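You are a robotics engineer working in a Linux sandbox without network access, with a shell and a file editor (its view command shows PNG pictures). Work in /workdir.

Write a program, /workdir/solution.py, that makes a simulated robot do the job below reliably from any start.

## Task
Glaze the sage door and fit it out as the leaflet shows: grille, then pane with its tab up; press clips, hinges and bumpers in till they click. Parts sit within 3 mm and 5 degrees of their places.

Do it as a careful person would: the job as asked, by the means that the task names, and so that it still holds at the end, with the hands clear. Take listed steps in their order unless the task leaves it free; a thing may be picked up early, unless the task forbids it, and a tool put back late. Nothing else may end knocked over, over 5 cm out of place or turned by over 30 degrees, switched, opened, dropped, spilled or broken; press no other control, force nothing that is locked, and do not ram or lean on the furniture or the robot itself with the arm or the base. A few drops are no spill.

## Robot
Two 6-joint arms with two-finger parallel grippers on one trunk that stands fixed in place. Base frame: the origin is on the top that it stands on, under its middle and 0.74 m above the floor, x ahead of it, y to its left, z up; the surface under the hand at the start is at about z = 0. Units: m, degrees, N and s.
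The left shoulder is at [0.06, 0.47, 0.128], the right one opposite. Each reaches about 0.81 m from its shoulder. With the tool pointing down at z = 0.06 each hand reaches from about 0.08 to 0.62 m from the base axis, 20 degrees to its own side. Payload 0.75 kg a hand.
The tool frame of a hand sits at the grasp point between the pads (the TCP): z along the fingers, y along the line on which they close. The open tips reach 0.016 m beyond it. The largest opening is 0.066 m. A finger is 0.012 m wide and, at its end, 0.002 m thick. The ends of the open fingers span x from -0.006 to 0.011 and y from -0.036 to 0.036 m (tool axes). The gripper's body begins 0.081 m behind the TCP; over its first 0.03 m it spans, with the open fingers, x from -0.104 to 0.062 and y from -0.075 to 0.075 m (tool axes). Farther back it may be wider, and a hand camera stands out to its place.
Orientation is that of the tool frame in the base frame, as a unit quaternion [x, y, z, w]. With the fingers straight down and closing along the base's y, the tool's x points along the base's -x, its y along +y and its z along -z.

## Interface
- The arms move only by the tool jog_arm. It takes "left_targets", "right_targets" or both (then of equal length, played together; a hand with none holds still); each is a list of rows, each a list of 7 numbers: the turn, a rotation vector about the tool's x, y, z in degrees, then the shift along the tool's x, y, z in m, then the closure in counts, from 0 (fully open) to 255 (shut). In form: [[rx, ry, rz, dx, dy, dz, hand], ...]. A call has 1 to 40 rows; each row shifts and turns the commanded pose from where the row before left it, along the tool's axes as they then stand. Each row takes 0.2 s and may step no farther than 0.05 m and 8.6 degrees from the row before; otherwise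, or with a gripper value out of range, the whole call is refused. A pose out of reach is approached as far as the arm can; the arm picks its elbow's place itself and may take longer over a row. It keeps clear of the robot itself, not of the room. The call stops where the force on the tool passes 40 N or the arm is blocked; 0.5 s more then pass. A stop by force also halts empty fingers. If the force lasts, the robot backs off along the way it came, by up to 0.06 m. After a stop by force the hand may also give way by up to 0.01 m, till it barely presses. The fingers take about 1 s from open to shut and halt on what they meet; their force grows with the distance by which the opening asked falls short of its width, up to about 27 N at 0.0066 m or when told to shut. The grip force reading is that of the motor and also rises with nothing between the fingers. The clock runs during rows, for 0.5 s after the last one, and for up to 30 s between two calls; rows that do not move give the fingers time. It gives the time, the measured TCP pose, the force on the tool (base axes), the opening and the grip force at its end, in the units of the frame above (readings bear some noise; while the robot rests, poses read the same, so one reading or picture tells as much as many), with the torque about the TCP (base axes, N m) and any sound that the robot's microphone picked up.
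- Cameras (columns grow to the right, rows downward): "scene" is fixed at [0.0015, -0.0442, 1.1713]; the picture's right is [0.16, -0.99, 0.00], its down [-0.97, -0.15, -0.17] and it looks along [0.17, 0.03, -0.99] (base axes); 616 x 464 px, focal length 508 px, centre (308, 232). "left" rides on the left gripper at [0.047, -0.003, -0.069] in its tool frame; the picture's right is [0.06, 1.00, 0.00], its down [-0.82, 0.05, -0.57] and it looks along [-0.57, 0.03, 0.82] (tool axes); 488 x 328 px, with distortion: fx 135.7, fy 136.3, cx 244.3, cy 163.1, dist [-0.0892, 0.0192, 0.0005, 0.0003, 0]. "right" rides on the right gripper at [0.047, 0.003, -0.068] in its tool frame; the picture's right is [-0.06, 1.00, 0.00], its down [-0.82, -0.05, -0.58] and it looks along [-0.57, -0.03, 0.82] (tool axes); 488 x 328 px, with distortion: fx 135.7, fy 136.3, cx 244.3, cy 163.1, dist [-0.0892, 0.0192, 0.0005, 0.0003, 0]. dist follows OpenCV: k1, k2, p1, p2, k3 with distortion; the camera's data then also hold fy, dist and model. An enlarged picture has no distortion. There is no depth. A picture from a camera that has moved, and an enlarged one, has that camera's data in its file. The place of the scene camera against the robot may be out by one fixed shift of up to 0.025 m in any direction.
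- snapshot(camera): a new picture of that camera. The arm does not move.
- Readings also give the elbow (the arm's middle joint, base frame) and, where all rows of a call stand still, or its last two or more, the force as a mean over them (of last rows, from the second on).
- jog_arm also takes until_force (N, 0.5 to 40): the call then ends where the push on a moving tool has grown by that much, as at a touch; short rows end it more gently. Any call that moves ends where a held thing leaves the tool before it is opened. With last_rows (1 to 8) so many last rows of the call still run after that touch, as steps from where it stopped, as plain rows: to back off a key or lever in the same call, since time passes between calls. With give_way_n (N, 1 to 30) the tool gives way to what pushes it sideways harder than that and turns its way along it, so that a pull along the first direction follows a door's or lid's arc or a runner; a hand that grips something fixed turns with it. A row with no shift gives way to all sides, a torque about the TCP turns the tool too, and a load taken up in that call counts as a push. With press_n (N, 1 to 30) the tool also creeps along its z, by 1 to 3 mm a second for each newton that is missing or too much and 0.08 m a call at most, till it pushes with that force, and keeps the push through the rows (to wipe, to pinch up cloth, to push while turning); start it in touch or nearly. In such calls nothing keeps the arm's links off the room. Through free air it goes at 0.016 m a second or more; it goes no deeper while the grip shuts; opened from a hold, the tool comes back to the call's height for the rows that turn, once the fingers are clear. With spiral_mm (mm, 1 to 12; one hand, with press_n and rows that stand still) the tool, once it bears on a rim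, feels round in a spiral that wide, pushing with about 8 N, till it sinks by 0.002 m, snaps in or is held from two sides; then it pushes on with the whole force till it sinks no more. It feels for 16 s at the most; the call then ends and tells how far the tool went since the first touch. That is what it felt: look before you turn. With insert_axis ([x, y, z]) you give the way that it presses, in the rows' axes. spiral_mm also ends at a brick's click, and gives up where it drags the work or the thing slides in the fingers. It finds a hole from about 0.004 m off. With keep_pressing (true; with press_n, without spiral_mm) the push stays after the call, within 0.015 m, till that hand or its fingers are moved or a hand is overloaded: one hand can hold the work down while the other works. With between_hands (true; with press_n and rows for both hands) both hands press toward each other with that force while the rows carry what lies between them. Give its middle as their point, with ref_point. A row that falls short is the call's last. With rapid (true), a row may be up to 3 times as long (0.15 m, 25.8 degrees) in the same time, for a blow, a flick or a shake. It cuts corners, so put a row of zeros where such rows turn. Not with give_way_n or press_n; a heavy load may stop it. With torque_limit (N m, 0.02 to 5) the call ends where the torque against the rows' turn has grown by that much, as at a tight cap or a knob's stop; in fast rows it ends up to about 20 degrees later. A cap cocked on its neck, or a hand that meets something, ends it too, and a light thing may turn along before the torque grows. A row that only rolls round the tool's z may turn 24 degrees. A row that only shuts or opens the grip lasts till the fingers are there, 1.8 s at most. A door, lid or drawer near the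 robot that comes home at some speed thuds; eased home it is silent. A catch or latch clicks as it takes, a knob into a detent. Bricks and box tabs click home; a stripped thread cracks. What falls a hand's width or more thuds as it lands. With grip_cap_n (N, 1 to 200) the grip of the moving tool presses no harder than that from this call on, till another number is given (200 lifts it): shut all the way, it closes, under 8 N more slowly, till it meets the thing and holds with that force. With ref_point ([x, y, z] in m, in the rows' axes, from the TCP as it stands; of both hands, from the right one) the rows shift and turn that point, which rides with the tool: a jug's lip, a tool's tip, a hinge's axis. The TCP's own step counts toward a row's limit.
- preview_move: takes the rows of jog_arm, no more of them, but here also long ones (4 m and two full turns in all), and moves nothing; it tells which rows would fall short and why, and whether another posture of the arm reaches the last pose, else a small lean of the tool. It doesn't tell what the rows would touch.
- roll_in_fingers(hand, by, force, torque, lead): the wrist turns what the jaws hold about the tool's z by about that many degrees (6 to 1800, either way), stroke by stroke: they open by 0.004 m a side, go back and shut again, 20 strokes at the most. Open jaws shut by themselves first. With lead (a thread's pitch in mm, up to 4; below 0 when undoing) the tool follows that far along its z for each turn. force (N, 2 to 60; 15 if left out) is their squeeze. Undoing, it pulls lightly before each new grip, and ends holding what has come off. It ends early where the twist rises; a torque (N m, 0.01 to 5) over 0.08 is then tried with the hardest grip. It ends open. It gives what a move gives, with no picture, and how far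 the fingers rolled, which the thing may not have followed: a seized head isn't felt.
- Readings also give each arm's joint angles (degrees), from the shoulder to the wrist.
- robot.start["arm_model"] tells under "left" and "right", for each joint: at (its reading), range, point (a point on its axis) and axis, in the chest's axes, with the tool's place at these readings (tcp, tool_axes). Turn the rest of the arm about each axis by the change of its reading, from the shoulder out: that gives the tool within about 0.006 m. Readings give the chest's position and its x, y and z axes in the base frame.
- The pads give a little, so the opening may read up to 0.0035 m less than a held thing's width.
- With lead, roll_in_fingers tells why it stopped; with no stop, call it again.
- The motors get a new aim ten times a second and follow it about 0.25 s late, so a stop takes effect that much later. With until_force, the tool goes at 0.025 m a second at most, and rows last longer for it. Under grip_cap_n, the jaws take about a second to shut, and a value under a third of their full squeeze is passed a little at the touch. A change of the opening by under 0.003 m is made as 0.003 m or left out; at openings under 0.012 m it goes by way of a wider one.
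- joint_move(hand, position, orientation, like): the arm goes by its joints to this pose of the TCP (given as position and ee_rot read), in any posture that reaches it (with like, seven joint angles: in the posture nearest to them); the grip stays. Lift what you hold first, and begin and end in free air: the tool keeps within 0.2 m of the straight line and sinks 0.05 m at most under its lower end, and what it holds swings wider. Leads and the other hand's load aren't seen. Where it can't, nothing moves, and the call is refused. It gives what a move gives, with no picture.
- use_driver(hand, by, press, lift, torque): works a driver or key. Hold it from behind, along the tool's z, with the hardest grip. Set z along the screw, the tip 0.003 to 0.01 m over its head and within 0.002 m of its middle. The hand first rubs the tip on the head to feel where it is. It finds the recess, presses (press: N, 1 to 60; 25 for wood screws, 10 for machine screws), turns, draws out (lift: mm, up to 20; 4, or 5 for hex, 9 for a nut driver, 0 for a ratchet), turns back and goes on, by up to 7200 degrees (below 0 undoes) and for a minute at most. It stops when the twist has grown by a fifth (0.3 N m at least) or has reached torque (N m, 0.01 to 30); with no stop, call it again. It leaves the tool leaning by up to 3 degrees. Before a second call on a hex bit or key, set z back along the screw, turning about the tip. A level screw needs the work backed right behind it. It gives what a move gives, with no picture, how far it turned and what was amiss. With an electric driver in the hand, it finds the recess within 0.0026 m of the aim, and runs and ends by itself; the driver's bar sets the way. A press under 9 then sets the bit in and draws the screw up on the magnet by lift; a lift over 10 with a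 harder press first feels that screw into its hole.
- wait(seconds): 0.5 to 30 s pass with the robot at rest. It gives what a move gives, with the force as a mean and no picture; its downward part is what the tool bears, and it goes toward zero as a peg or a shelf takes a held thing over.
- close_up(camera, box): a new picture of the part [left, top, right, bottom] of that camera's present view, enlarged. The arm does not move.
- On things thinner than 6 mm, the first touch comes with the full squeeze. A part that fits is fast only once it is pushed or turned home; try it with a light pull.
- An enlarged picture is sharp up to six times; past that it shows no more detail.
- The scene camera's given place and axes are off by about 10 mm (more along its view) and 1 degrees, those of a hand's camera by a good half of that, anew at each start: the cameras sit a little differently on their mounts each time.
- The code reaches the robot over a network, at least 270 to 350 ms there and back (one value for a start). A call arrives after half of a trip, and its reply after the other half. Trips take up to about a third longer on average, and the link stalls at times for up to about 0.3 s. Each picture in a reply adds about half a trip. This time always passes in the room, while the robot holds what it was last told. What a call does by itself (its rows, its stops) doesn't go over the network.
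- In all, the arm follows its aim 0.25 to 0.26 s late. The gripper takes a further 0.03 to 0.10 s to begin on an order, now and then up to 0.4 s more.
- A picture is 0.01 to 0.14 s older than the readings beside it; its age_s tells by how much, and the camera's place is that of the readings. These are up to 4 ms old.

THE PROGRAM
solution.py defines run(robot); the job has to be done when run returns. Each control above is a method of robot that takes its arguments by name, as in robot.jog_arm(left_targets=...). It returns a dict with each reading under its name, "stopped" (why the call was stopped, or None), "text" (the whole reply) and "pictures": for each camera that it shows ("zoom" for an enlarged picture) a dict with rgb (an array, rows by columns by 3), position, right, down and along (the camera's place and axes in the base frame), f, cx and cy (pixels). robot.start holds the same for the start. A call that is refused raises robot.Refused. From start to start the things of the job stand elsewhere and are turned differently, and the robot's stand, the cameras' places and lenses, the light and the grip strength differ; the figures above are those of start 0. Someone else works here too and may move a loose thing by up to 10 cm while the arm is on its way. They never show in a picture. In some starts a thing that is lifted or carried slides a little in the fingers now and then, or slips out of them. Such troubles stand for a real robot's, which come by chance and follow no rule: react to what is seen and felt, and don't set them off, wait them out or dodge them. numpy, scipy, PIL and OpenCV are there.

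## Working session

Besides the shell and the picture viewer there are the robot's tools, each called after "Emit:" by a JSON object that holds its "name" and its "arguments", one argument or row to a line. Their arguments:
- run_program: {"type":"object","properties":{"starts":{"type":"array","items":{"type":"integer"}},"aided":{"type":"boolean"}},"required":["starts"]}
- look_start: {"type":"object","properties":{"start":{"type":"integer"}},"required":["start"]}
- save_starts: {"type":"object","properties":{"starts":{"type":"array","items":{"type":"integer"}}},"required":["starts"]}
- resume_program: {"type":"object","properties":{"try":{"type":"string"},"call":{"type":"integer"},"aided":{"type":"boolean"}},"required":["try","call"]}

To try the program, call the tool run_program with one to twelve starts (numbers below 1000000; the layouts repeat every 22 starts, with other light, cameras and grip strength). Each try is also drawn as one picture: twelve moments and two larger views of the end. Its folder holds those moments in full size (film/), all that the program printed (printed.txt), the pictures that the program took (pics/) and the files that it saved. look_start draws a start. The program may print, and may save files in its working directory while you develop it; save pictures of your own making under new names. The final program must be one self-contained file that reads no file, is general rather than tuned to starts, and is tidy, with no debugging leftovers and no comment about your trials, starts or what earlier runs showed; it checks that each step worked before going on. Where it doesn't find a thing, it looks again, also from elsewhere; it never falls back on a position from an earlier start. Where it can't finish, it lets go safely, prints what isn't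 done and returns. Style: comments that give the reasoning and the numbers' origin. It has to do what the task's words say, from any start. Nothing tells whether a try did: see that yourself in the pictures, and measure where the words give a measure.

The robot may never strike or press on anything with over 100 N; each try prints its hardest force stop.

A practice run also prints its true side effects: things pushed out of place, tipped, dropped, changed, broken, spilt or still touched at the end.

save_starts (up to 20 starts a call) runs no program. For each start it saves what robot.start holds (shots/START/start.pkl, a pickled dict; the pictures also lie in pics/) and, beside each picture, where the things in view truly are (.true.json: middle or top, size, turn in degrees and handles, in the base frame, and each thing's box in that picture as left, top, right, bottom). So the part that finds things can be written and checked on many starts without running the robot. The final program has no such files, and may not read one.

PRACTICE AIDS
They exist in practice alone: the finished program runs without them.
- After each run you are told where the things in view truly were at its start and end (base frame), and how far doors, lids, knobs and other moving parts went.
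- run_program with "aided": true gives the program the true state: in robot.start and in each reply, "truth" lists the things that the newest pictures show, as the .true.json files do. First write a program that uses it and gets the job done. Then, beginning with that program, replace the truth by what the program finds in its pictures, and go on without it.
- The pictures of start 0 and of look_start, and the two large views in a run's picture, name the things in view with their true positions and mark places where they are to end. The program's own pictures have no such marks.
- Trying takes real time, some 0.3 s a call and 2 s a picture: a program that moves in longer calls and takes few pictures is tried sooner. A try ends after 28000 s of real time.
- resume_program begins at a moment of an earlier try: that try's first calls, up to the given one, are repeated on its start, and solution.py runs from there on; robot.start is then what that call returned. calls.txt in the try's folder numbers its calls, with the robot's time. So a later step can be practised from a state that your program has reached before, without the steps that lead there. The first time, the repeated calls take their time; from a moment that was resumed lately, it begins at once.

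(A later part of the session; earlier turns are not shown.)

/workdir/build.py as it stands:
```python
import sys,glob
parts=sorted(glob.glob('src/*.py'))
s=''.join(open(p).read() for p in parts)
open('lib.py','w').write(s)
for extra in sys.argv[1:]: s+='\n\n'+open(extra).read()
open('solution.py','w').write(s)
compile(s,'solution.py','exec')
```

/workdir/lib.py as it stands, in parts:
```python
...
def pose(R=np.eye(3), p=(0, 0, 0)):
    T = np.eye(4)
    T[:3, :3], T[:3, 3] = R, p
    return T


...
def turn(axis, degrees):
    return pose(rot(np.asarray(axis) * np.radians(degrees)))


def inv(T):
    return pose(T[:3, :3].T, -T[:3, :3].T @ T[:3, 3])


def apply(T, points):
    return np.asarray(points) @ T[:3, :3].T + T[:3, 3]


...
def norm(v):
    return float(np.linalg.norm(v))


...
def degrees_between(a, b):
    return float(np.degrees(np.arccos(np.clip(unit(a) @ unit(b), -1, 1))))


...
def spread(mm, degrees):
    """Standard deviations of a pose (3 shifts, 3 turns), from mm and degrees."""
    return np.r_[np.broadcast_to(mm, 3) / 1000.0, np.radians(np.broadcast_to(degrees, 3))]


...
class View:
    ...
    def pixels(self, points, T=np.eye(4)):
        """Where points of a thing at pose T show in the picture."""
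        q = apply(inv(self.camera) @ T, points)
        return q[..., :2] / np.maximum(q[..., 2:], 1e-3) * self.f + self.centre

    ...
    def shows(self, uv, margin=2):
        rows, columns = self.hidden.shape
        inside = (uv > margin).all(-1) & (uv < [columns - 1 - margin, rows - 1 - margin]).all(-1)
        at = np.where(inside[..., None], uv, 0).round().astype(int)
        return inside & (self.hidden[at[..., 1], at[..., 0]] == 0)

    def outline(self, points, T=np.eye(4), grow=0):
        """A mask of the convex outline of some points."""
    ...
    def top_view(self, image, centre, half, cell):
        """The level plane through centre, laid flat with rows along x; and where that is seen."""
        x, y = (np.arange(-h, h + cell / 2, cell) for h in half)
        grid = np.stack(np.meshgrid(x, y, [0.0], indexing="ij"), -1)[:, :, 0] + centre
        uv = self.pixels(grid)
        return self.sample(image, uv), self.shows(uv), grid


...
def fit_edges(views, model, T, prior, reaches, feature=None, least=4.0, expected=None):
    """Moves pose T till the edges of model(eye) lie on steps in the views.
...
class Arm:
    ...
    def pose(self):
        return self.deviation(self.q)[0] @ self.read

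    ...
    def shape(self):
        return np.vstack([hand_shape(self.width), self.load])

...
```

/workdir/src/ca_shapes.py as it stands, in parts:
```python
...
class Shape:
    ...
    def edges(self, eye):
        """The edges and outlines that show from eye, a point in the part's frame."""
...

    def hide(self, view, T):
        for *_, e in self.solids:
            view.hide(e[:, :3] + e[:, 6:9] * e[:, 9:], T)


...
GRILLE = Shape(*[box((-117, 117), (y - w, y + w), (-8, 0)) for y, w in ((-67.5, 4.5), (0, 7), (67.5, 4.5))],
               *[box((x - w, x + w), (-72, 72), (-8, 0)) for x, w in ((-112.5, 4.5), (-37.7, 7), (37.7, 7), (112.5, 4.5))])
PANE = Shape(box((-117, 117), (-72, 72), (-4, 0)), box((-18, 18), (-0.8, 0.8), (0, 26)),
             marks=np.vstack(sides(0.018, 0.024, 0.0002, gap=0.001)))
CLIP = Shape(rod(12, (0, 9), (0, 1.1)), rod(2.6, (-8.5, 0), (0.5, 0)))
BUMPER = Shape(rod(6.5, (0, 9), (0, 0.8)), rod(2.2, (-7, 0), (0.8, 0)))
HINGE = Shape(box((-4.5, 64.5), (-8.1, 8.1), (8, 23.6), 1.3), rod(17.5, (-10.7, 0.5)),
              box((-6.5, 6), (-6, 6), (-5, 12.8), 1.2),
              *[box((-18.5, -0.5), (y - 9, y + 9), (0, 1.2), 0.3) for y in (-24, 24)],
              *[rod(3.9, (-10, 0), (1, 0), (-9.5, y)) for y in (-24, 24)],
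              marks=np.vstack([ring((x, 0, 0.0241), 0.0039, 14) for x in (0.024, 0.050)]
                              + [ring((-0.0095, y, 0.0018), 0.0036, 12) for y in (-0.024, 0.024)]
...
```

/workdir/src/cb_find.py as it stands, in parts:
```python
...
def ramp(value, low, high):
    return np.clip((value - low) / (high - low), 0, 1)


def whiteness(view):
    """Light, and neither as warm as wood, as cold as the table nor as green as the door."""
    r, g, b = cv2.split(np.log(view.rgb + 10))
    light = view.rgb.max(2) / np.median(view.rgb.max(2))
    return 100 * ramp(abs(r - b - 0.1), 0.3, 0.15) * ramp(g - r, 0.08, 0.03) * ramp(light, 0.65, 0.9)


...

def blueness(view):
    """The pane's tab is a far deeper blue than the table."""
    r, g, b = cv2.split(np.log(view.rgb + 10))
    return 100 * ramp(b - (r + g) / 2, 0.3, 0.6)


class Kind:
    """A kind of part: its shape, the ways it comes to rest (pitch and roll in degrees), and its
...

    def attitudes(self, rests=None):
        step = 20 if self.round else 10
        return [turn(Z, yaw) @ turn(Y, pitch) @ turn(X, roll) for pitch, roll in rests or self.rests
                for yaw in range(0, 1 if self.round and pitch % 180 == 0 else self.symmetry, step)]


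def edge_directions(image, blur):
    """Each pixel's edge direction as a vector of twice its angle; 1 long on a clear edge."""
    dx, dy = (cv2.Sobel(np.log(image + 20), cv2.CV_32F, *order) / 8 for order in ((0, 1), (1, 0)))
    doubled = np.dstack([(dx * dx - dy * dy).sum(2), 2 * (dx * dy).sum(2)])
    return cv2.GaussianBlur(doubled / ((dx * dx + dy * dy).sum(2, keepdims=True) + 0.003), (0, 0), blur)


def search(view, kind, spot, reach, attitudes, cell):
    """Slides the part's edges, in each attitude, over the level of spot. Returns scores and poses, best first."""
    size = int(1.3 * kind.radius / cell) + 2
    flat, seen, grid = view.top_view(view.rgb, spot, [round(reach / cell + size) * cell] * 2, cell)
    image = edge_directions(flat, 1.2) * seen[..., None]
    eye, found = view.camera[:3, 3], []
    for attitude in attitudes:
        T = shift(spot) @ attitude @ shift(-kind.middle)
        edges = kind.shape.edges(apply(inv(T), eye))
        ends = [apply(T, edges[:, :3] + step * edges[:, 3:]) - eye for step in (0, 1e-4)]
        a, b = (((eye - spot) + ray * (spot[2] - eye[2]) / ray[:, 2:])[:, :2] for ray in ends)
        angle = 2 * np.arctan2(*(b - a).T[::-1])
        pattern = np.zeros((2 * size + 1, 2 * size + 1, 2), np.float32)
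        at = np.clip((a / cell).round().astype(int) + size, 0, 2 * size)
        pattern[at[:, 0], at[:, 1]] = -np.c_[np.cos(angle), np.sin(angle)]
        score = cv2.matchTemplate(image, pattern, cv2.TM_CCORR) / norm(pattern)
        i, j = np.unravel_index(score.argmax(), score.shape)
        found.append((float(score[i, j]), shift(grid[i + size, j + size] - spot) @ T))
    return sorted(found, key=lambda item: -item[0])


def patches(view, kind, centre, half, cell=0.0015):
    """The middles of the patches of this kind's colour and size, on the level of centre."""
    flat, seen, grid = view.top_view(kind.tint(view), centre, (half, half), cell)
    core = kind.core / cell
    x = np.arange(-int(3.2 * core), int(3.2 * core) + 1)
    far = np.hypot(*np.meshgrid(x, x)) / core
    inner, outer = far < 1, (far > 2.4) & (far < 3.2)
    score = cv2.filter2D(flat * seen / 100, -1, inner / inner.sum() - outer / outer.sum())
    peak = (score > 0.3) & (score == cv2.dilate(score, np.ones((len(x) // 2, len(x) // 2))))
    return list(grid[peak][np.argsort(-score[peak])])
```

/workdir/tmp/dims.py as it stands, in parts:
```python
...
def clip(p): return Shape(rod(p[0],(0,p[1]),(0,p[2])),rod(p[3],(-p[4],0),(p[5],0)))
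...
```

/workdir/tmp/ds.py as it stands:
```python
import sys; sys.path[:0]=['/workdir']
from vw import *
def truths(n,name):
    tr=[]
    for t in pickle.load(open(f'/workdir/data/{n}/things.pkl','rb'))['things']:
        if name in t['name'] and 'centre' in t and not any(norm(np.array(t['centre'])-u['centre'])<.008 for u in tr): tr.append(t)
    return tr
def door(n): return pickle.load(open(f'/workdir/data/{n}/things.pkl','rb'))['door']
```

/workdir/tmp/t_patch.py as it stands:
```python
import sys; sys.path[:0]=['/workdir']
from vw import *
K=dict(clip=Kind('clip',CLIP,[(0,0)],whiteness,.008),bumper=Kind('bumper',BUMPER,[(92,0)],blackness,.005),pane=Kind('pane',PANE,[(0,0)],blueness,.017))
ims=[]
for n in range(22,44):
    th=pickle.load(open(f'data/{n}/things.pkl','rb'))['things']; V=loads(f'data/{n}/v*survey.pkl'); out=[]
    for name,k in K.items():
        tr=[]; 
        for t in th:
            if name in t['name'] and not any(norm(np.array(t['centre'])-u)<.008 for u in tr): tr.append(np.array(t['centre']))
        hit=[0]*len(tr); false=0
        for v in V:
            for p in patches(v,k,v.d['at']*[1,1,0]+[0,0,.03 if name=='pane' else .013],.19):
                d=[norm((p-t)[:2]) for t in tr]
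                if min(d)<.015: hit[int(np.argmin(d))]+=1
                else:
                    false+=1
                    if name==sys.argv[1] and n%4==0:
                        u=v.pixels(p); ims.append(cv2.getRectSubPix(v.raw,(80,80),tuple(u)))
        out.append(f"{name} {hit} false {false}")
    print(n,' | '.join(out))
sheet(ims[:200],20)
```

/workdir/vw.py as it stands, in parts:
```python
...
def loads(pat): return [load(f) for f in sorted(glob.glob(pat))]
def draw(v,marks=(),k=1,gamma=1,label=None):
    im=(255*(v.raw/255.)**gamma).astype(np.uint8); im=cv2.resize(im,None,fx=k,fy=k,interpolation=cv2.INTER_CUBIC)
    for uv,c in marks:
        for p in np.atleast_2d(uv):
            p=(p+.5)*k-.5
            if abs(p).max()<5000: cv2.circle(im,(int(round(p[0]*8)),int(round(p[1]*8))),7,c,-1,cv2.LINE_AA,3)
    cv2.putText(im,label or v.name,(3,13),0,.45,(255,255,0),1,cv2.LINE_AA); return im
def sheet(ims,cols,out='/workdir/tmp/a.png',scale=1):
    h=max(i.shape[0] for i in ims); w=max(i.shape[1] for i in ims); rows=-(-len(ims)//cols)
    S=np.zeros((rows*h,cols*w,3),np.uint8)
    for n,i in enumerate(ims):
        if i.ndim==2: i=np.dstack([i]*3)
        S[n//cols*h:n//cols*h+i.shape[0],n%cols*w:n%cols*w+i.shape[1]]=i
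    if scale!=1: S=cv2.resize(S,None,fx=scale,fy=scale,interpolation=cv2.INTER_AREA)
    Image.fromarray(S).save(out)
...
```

```bash
cd /workdir && python3 - <<'E'
p='src/cb_find.py'; s=open(p).read()
a=s.index("def whiteness"); b=s.index("def blueness")
s=s[:a]+'''def greyness(view):
    """0 to 1: neither as warm as wood, as cold as the table nor as green as the door."""
    r, g, b = cv2.split(np.log(cv2.GaussianBlur(view.rgb, (0, 0), 0.8) + 10))
    return ramp(abs(r - b - 0.1), 0.33, 0.18) * ramp(g - r, 0.09, 0.04)


def lightness(view):
    light = view.rgb.max(2)
    return light / np.median(light[view.hidden == 0])


def whiteness(view):
    return 100 * greyness(view) * ramp(lightness(view), 0.7, 1.05)


def blackness(view):
    return 100 * np.maximum(greyness(view) * ramp(lightness(view), 0.75, 0.55), ramp(lightness(view), 0.3, 0.2))


'''+s[b:]
s=s.replace("ramp(b - (r + g) / 2, 0.3, 0.6)","ramp(b - (r + g) / 2, 0.35, 0.6)")
a=s.index("def patches")
s=s[:a]+'''def peaks(score, grid, least, apart):
    """The places where a score is highest, best first."""
    found = []
    while score.max() > least:
        found.append(grid[np.unravel_index(score.argmax(), score.shape)])
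        score = np.where(np.linalg.norm(grid - found[-1], axis=2) < apart, 0, score)
    return found


def patches(view, kind, centre, half, cell=0.0015):
    """The middles of the patches of this kind's colour and size, on the level of centre."""
    flat, seen, grid = view.top_view(kind.tint(view), centre, (half, half), cell)
    core = kind.core / cell
    x = np.arange(-int(3 * core), int(3 * core) + 1)
    far = np.hypot(*np.meshgrid(x, x)) / core
    inner, outer = far < 1, (far > 2.2) & (far < 3)
    score = cv2.filter2D(flat * seen / 100, -1, inner / inner.sum() - 1.5 * outer / outer.sum())
    return peaks(score, grid, 0.4, 2.2 * kind.core)


def refine(views, kind, T, mm, degrees, expected=None):
    """Fits a part that is within about so many mm and degrees of pose T, and rates the fit in
    the last view: 1 if all its edges show and its outline holds all of its colour."""
    view = views[-1]
    per_mm = view.f / norm(view.camera[:3, 3] - T[:3, 3]) / 1000
    first = min(20, max(3, per_mm * 1.5 * np.max(mm)))
    reaches = np.geomspace(first, 1.5, int(np.log(first / 1.5) / 0.4) + 2)
    fit = fit_edges(views, kind.shape.edges, T, spread(mm, degrees), reaches, expected=expected)
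    fit.merit = fit.share
    if kind.tint and fit.count:
        inside = kind.shape.mask(view, fit.T) > 0
        near = (cv2.dilate(inside * np.uint8(1), np.ones((int(6 * per_mm) + 1,) * 2)) > 0) & (view.hidden == 0)
        tint, inside = kind.tint(view)[near] / 100, inside[near]
        fit.merit = (fit.share + np.minimum(tint, inside).sum() / (np.maximum(tint, inside).sum() + 1)) / 2
    return fit


def identify(view, kind, spot, reach, tries=5):
    """The best fit of such a part, however it lies, within reach of spot."""
    cell = max(kind.radius / 30, 1.2 * norm(view.camera[:3, 3] - spot) / view.f)
    found = search(view, kind, spot, reach, kind.attitudes(), cell)
    starts = []
    for _, T in found:
        if len(starts) < tries and all(degrees_between(T[:3, 2], other[:3, 2]) > 25 or not kind.round for other in starts):
            starts.append(T)
    fits = [refine([view], kind, T, 1000 * 2.5 * cell + 1, 8) for T in starts]
    return max(fits, key=lambda fit: fit.merit)
'''
open(p,'w').write(s)
p='src/ca_shapes.py'; s=open(p).read()
s=s.replace('''    def hide(self, view, T):
        for *_, e in self.solids:
            view.hide(e[:, :3] + e[:, 6:9] * e[:, 9:], T)
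''','''    def mask(self, view, T, grow=0):
        return np.max([view.outline(e[:, :3] + e[:, 6:9] * e[:, 9:], T, grow) for *_, e in self.solids], axis=0)
''')
open(p,'w').write(s)
E
cat >> tmp/ds.py <<'E'
K=dict(clip=Kind('clip',CLIP,[(0,0),(42,0),(92,0),(155,0),(180,0)],whiteness,.008),bumper=Kind('bumper',BUMPER,[(92,0),(180,0)],blackness,.005),pane=Kind('pane',PANE,[(0,0)],blueness,.017,180),
  hinge=Kind('hinge',HINGE,[(21,0),(6,0),(18,18),(18,-18)]),grille=Kind('grille',GRILLE,[(0,0)],None,0,180))
def over(v,k,T,label,size=None):
    e=k.shape.edges(apply(inv(T),v.camera[:3,3])); uv=v.pixels(e[:,:3],T); im=draw(v,[(uv[v.shows(uv)],(255,0,0))],label=' ')
    if size: im=cv2.getRectSubPix(im,(size,size),tuple(v.pixels(k.middle,T)))
    cv2.putText(im,label,(3,13),0,.45,(255,255,0),1,cv2.LINE_AA); return im
E
cat > tmp/t_id.py <<'E'
from ds import *
import time
name=sys.argv[1]; k=K[name]; rng=np.random.default_rng(0); ims=[]; rows=[]; t0=time.time()
for n in range(22,44):
    for v in loads(f'data/{n}/v*_{name}*.pkl'):
        t=v.d['truth']; c=np.array(t['centre']); spot=c+rng.uniform(-.004,.004,3)*[1,1,1.5]
        f=identify(v,k,spot,.012 if k.round else .02); m=apply(f.T,k.middle); tilt=degrees_between(f.T[:3,2],Z)
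        d=(m-c)*1e3; rows.append([*d,tilt-t['tilt'],f.share,f.merit])
        if norm(d[:2])>(2.5 if k.round else 4) or abs(tilt-t['tilt'])>7 or f.merit<.6:
            ims.append(over(v,k,f.T,f"{n}{v.name[-2:]} {tilt:.0f}/{t['tilt']} m{f.merit:.2f} z{d[2]:.0f}",240 if k.round else None))
rows=np.array(rows); print(len(rows),'bad',len(ims),'s each',(time.time()-t0)/len(rows)); print(np.percentile(rows,[0,2,10,50,90,98,100],axis=0))
if ims: sheet(ims[:48],8 if k.round else 5,scale=1 if k.round else .75)
E
python3 build.py && sed -i 's/^K=dict.*/from ds import K/' tmp/t_patch.py && cd tmp && cd .. && PYTHONPATH=tmp python3 tmp/t_patch.py clip | cut -c1-100 && python3 tmp/t_id.py clip
```

```text
176 bad 122 s each 0.18254268846728586
[[  -6.33   -4.26   -7.2  -178.89    0.29    0.6 ]
 [  -5.37   -3.66   -6.2  -176.96    0.45    0.68]
 [  -3.09   -2.62   -1.66    0.09    0.61    0.77]
 [   0.08    0.72   -0.15    1.99    0.82    0.88]
 [   6.05    3.26    4.71   34.51    0.9     0.93]
 [  11.97    5.05    6.84  178.97    0.93    0.95]
 [  13.53    7.11    7.43  179.54    0.94    0.96]]Traceback (most recent call last):
  File "/workdir/tmp/t_patch.py", line 2, in <module>
    from vw import *
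  File "/workdir/vw.py", line 2, in <module>
    from lib import *
  File "/workdir/lib.py", line 1, in <module>
    import cv2
ModuleNotFoundError: No module named 'cv2'
```

View /workdir/tmp/a.png

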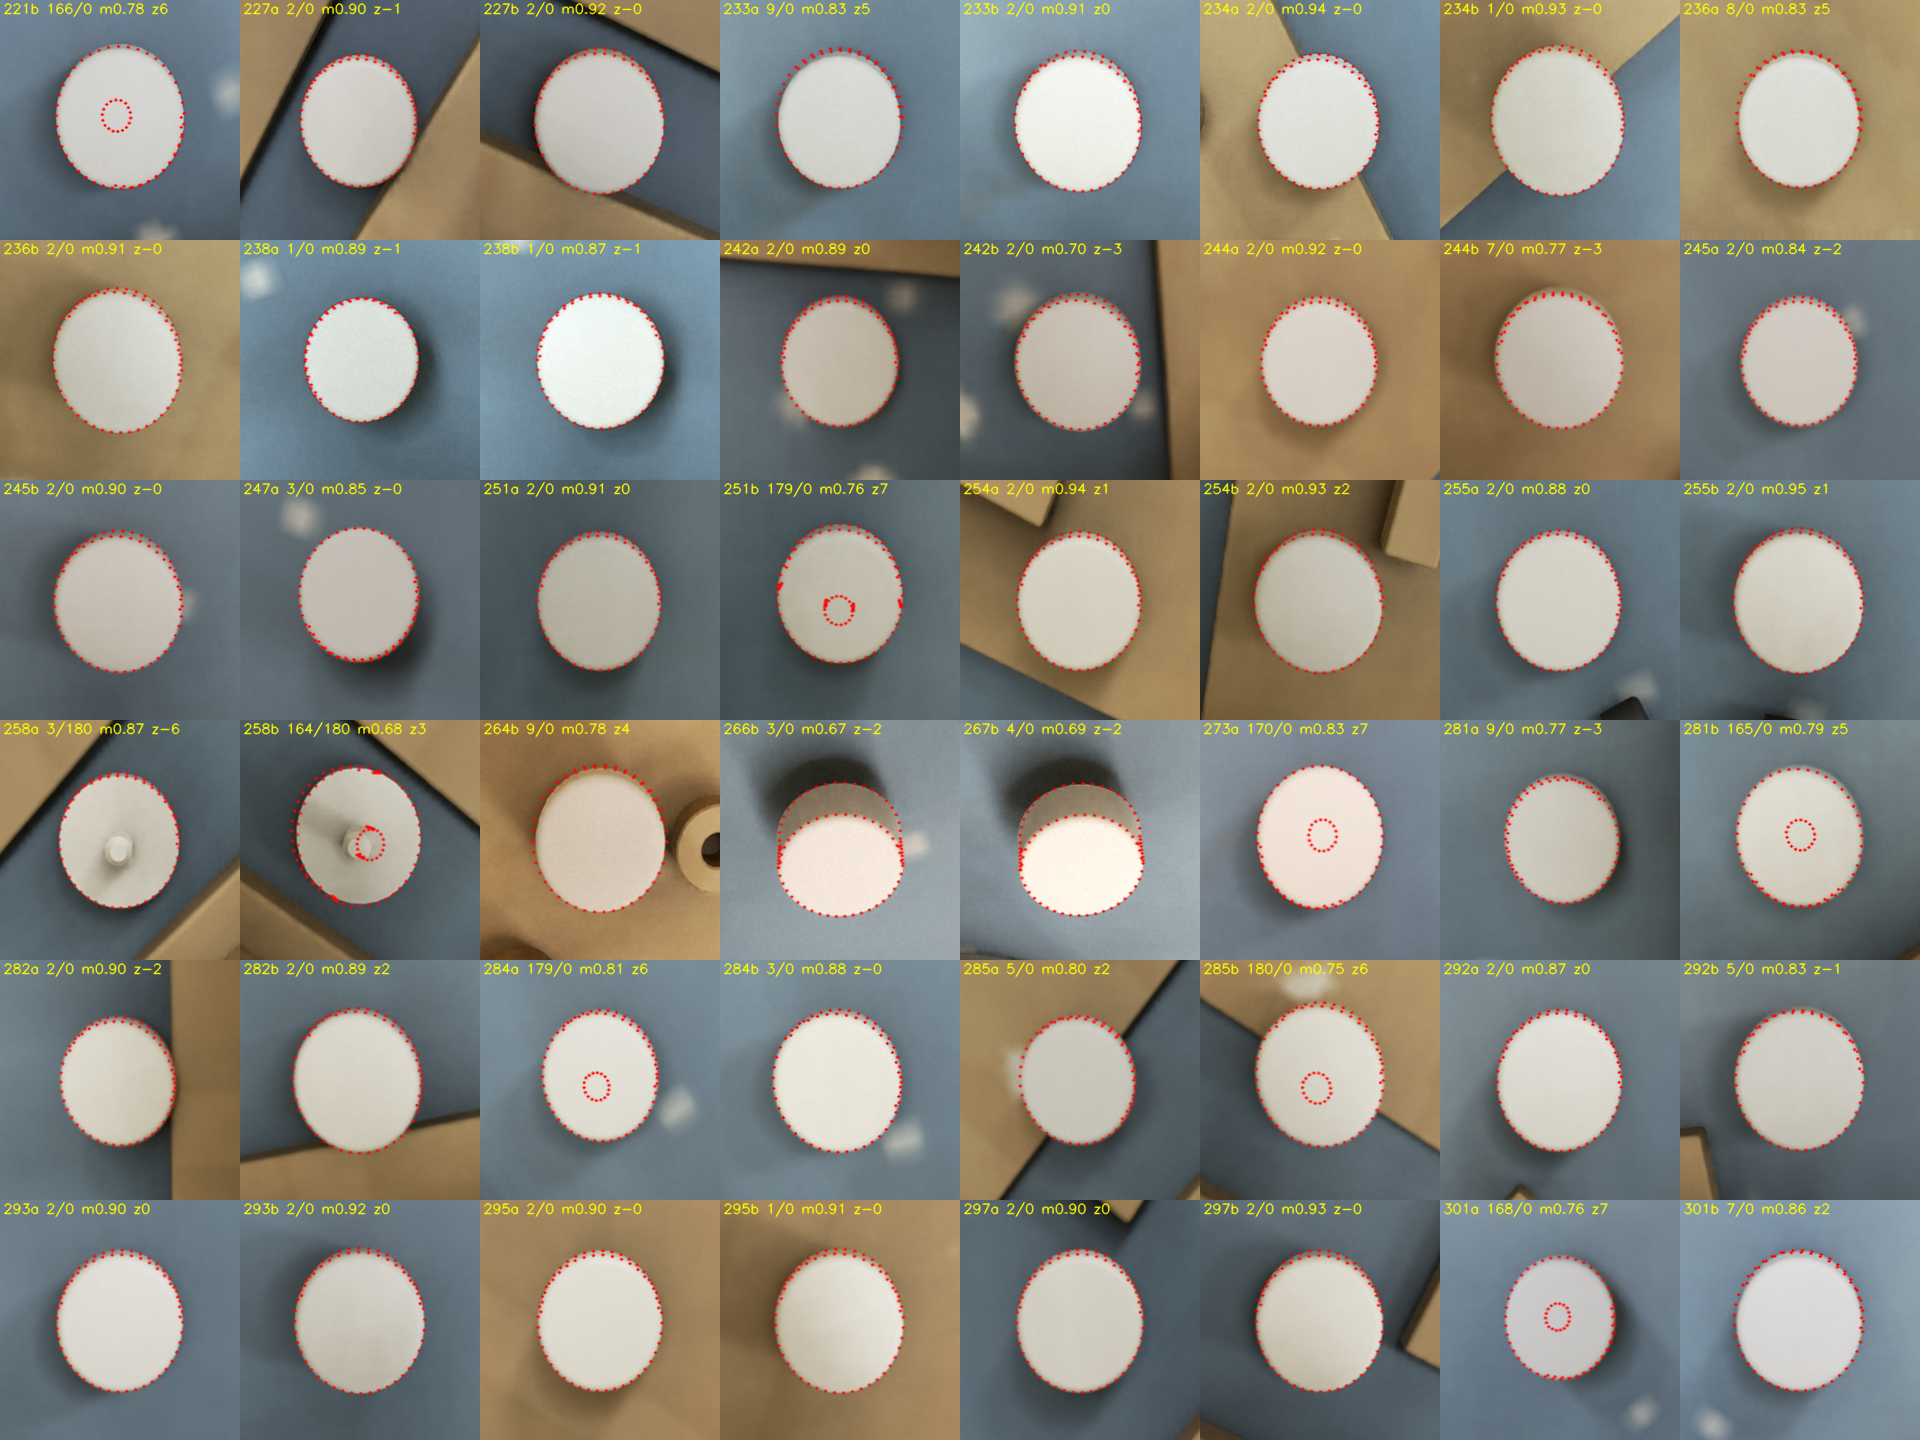

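```bash
cd /workdir && python3 - <<'E'
p='src/cb_find.py'; s=open(p).read()
a=s.index("    def attitudes"); b=s.index("def edge_directions")
s=s[:a]+'''    def attitudes(self, pitch, roll=0):
        yaws = [0] if self.round and pitch % 180 == 0 else range(0, self.symmetry, 20 if self.round else 10)
        return [turn(Z, yaw) @ turn(Y, pitch) @ turn(X, roll) for yaw in yaws]


'''+s[b:]
s=s.replace('''def search(view, kind, spot, reach, attitudes, cell):
    """Slides the part's edges, in each attitude, over the level of spot. Returns scores and poses, best first."""
''','''def search(view, kind, spot, reach, attitudes):
    """Slides the part's edges, in each attitude, over the level of spot. Returns the best score and pose."""
    cell = max(kind.radius / 30, 1.2 * norm(view.camera[:3, 3] - spot) / view.f)
''').replace("    return sorted(found, key=lambda item: -item[0])","    return max(found, key=lambda item: item[0])")
a=s.index("def refine")
s=s[:a]+'''def refine(views, kind, T, mm, degrees, expected=None):
    """Fits a part that is within about so many mm and degrees of pose T, and rates it in the last view."""
    view = views[-1]
    per_mm = view.f / norm(view.camera[:3, 3] - T[:3, 3]) / 1000
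    first = np.clip(per_mm * np.max(mm), 3, 16)
    reaches = np.geomspace(first, 1.5, int(np.log(first / 1.5) / 0.35) + 2)
    fit = fit_edges(views, kind.shape.edges, T, spread(mm, degrees), reaches, expected=expected)
    fit.merit = fit.share
    if kind.tint and fit.count:
        # A plain part also has to fill its outline with its colour, and show no other edges within it.
        def grown(mask, mm):
            return cv2.dilate(mask.astype(np.uint8), np.ones((2 * round(mm * per_mm) + 1,) * 2)) > 0
        inside, seen = kind.shape.mask(view, fit.T) > 0, view.hidden == 0
        near = grown(inside, 3) & seen
        tint = kind.tint(view)[near] / 100
        filled = np.minimum(tint, inside[near]).sum() / (np.maximum(tint, inside[near]).sum() + 1)
        drawn = ~inside
        uv = view.pixels(kind.shape.edges(apply(inv(fit.T), view.camera[:3, 3]))[:, :3], fit.T)
        drawn[tuple(uv[view.shows(uv)].round().astype(int).T[::-1])] = True
        grey = cv2.GaussianBlur(view.rgb.mean(2), (0, 0), 1)
        busy = np.hypot(*np.gradient(grey)) * per_mm > 8
        stray = (busy & seen & ~grown(drawn, 1.2)).sum() / ((inside & seen).sum() + 1)
        fit.merit = (fit.share + filled) / 2 - min(0.3, 3 * stray)
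    return fit


def identify(view, kind, spot, reach):
    """The best fit of such a part, however it lies, within reach of spot."""
    fits = []
    for pitch, roll in kind.rests:
        _, T = search(view, kind, spot, reach, kind.attitudes(pitch, roll))
        fits.append(refine([view], kind, T, 4, (2 + 8 * abs(np.sin(np.radians(pitch))), 2, 9) if kind.round else 7))
    return max(fits, key=lambda fit: fit.merit)
'''
open(p,'w').write(s)
p='tmp/ds.py'; s=open(p).read()
s=s.replace("def door(n): return","def off(n):\n    d=[t for t in truths(n,'sage door')][0]['centre']; return (door(n)[:3,3]-d)*[1,1,0]\ndef door(n): return")
open(p,'w').write(s)
E
sed -i "s/c=np.array(t\['centre'\]);/c=np.array(t['centre'])+off(n);/" tmp/t_id.py; sed -i "s/tr.append(np.array(t\['centre'\]))/tr.append(np.array(t['centre'])+off(n))/; s/norm(np.array(t\['centre'\])-u)/norm(np.array(t['centre'])+off(n)-u)/; s/from ds import K/from ds import K,off/" tmp/t_patch.py
python3 build.py && python3 tmp/t_patch.py clip | cut -c1-100 && python3 tmp/t_id.py clip
```

```text
176 bad 42 s each 0.20279968055811795
[[ -3.53  -4.9   -1.7   -1.36   0.62   0.53]
 [ -2.98  -1.7   -1.21  -1.11   0.7    0.64]
 [ -1.7   -1.22  -0.82   0.13   0.77   0.73]
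 [  0.44  -0.2   -0.15   1.67   0.86   0.87]
 [  2.81   0.7    0.66   2.09   0.9    0.92]
 [  4.02   1.55   2.91   2.39   0.93   0.94]
 [  4.85   1.8    5.08 179.24   0.95   0.94]]Traceback (most recent call last):
  File "/workdir/tmp/t_patch.py", line 13, in <module>
    for p in patches(v,k,v.d['at']*[1,1,0]+[0,0,.03 if name=='pane' else .013],.19):
             ~~~~~~~^^^^^^^^^^^^^^^^^^^^^^^^^^^^^^^^^^^^^^^^^^^^^^^^^^^^^^^^^^^^^^^
  File "/workdir/lib.py", line 504, in patches
    flat, seen, grid = view.top_view(kind.tint(view), centre, (half, half), cell)
                                     ~~~~~~~~~^^^^^^
TypeError: 'NoneType' object is not callable
```

View /workdir/tmp/a.png

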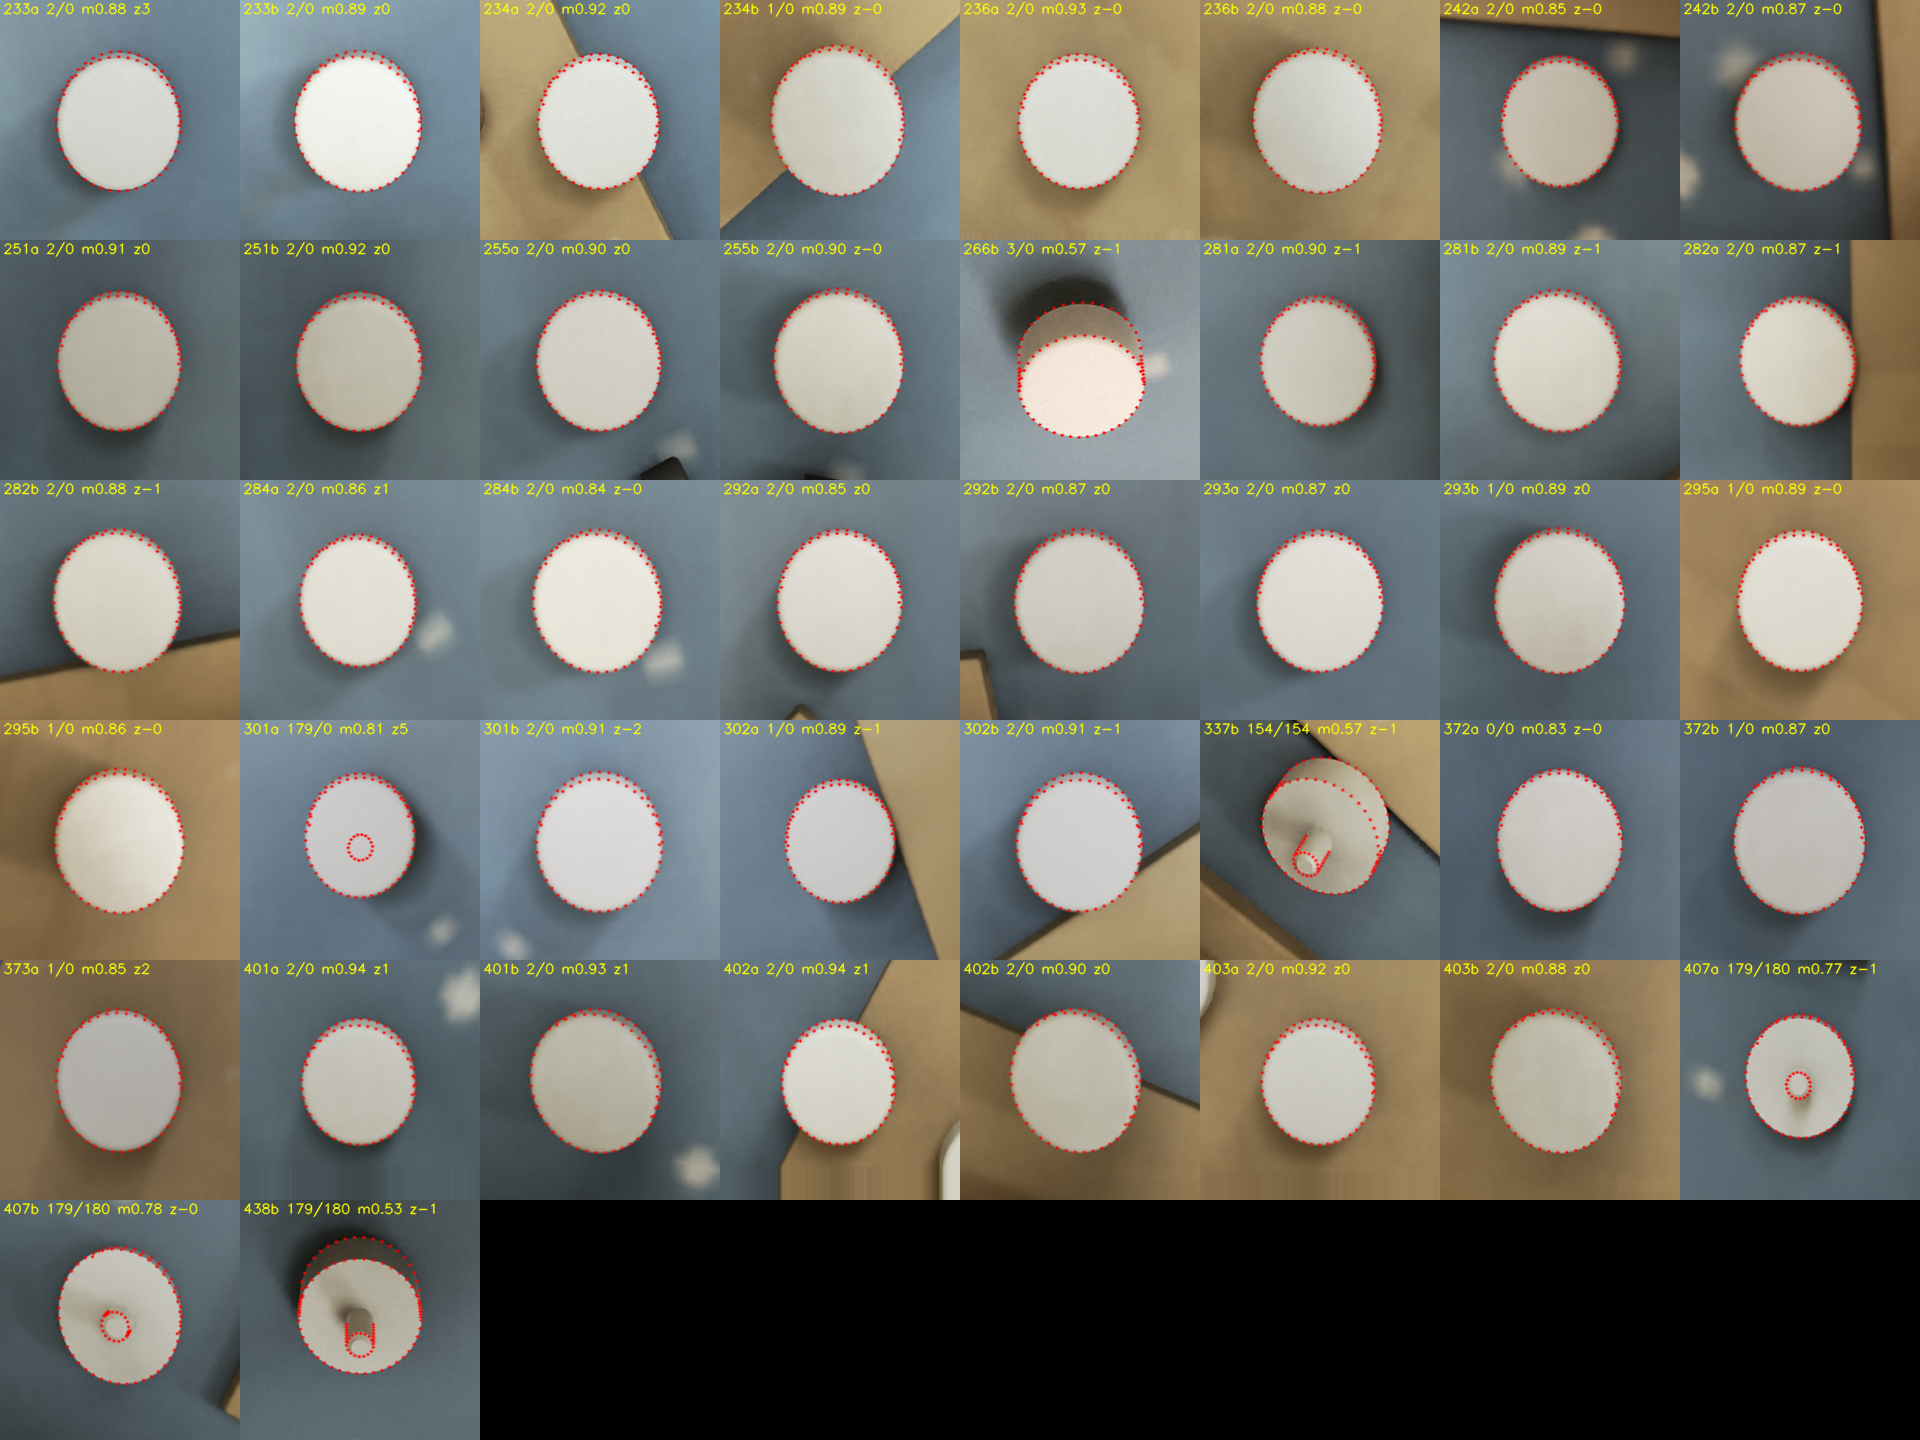

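```bash
cd /workdir && python3 - <<'E'
p='src/cb_find.py'; s=open(p).read()
a=s.index("    if kind.tint and fit.count:"); b=s.index("def identify")
s=s[:a]+'''    if kind.round and fit.count:
        fit.merit = (fit.share + likeness(view, kind, fit.T, per_mm)) / 2
    return fit


def likeness(view, kind, T, per_mm):
    """Up to 1 if a plain part's outline holds all of its colour, and edges within it show where
    it has them and nowhere else. That tells a clip that stands from one that is upside down."""
    def grown(mask, mm):
        return cv2.dilate(mask.astype(np.uint8), np.ones((2 * round(mm * per_mm) + 1,) * 2)) > 0
    inside, seen = kind.shape.mask(view, T) > 0, view.hidden == 0
    near = grown(inside, 3) & seen
    tint = kind.tint(view)[near] / 100
    filled = np.minimum(tint, inside[near]).sum() / (np.maximum(tint, inside[near]).sum() + 1)
    uv = view.pixels(kind.shape.edges(apply(inv(T), view.camera[:3, 3]))[:, :3], T)
    edges = np.zeros_like(inside)
    edges[tuple(uv[view.shows(uv)].round().astype(int).T[::-1])] = True
    busy = np.hypot(*np.gradient(cv2.GaussianBlur(view.rgb.mean(2), (0, 0), 1))) * per_mm > 8
    stray = (busy & seen & ~grown(edges | ~inside, 1.2)).sum() / ((inside & seen).sum() + 1)
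    missing = (edges & ~grown(busy, 0.6)).sum() / (edges.sum() + 1)
    return filled - min(0.4, 6 * stray) - 0.7 * missing


'''+s[b:]
open(p,'w').write(s)
E
sed -i "s/if norm(d\[:2\])>(2.5 if k.round else 4) or/if norm(d[:2])>(6 if k.round else 8) or abs(d[2])>(3.5 if k.round else 6) or/; s/f.merit<.6/f.merit<.5/; s/240 if k.round/160 if k.round/; s/scale=1 if k.round else .75/out=f'tmp\/{name}.png',scale=1 if k.round else .6/" tmp/t_id.py; sed -i "s/for name,k in K.items():/for name,k in list(K.items())[:3]:/" tmp/t_patch.py
python3 build.py && (python3 tmp/t_patch.py clip | cut -c1-100 ; python3 tmp/t_id.py hinge) & (sleep 2; cd /workdir; python3 tmp/t_id.py clip > tmp/o1; python3 tmp/t_id.py bumper >> tmp/o1); wait; cat tmp/o1
```

```text
22 clip [3, 3, 1, 3] false 123 | bumper [5, 3] false 48 | pane [2] false 2
23 clip [3, 2, 1, 2] false 123 | bumper [2, 3] false 63 | pane [2] false 1
24 clip [3, 2, 2, 1] false 133 | bumper [3, 2] false 67 | pane [2] false 2
25 clip [2, 3, 3, 3] false 122 | bumper [3, 2] false 57 | pane [2] false 1
26 clip [3, 1, 2, 3] false 119 | bumper [3, 1] false 43 | pane [1] false 1
27 clip [2, 1, 1, 3] false 144 | bumper [2, 2] false 66 | pane [1] false 1
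28 clip [3, 1, 2, 3] false 159 | bumper [3, 2] false 59 | pane [2] false 2
29 clip [1, 2, 2, 2] false 147 | bumper [3, 2] false 94 | pane [2] false 1
30 clip [3, 2, 3, 3] false 111 | bumper [2, 2] false 56 | pane [1] false 1
31 clip [3, 3, 3, 3] false 133 | bumper [2, 2] false 52 | pane [2] false 1
32 clip [4, 2, 3, 2] false 140 | bumper [2, 3] false 64 | pane [3] false 0
33 clip [2, 2, 2, 3] false 156 | bumper [3, 2] false 55 | pane [2] false 1
34 clip [3, 2, 3, 3] false 114 | bumper [2, 2] false 52 | pane [2] false 4
35 clip [2, 3, 3, 2] false 162 | bumper [2, 2] false 59 | pane [2] false 1
36 clip [1, 2, 3, 3] false 152 | bumper [2, 4] false 81 | pane [2] false 1
37 clip [2, 3, 3, 2] false 145 | bumper [2, 2] false 63 | pane [2] false 1
38 clip [2, 2, 3, 3] false 134 | bumper [3, 3] false 50 | pane [2] false 1
39 clip [3, 2, 2, 4] false 145 | bumper [2, 3] false 49 | pane [2] false 1
40 clip [2, 2, 2, 2] false 134 | bumper [2, 1] false 56 | pane [1] false 1
41 clip [2, 3, 3, 3] false 142 | bumper [2, 2] false 66 | pane [2] false 2
42 clip [2, 4, 1, 2] false 151 | bumper [3, 4] false 100 | pane [3] false 1
43 clip [3, 2, 3, 2] false 156 | bumper [3, 3] false 69 | pane [2] false 1
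88 bad 5 s each 0.4642667093060233
[[ -2.9   -2.35  -3.88 -11.4    0.46   0.46]
 [ -2.55  -2.03  -3.1   -7.35   0.47   0.47]
 [ -1.63  -1.    -1.5   -3.35   0.59   0.59]
 [  1.14   0.     0.48  -0.67   0.71   0.71]
 [  2.67   1.08   1.49   0.95   0.77   0.77]
 [  3.08   2.14   3.55   5.02   0.79   0.79]
 [  3.24   3.21   4.04   5.12   0.83   0.83]]
176 bad 2 s each 0.23356097530234943
[[ -3.53  -4.9   -1.7   -1.36   0.62   0.57]
 [ -2.98  -1.7   -1.21  -1.11   0.7    0.66]
 [ -1.7   -1.22  -0.82   0.13   0.77   0.73]
 [  0.44  -0.2   -0.15   1.67   0.86   0.87]
 [  2.81   0.7    0.66   2.09   0.9    0.92]
 [  4.02   1.55   2.91   2.39   0.93   0.94]
 [  4.85   1.8    5.08 179.24   0.95   0.94]]
88 bad 6 s each 0.11099377274513245
[[-3.3  -3.28 -3.45 -1.21  0.25  0.17]
 [-2.53 -1.4  -2.43 -0.71  0.37  0.25]
 [-1.69 -0.93 -1.64 -0.52  0.69  0.56]
 [ 0.25  0.14 -0.64 -0.19  0.8   0.69]
 [ 3.03  1.61  0.4   0.42  0.85  0.79]
 [ 4.    2.55  3.07 23.59  0.88  0.85]
 [ 4.21  2.99  5.79 87.22  0.89  0.87]]
```

```bash
cd /workdir && python3 - <<'E'
from PIL import Image
ims=[Image.open(f'tmp/{n}.png') for n in ('clip','bumper','hinge')]
S=Image.new('RGB',(max(i.width for i in ims),sum(i.height for i in ims))); y=0
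for i in ims: S.paste(i,(0,y)); y+=i.height
S.save('tmp/a.png')
E
```

```text
(no output)
```

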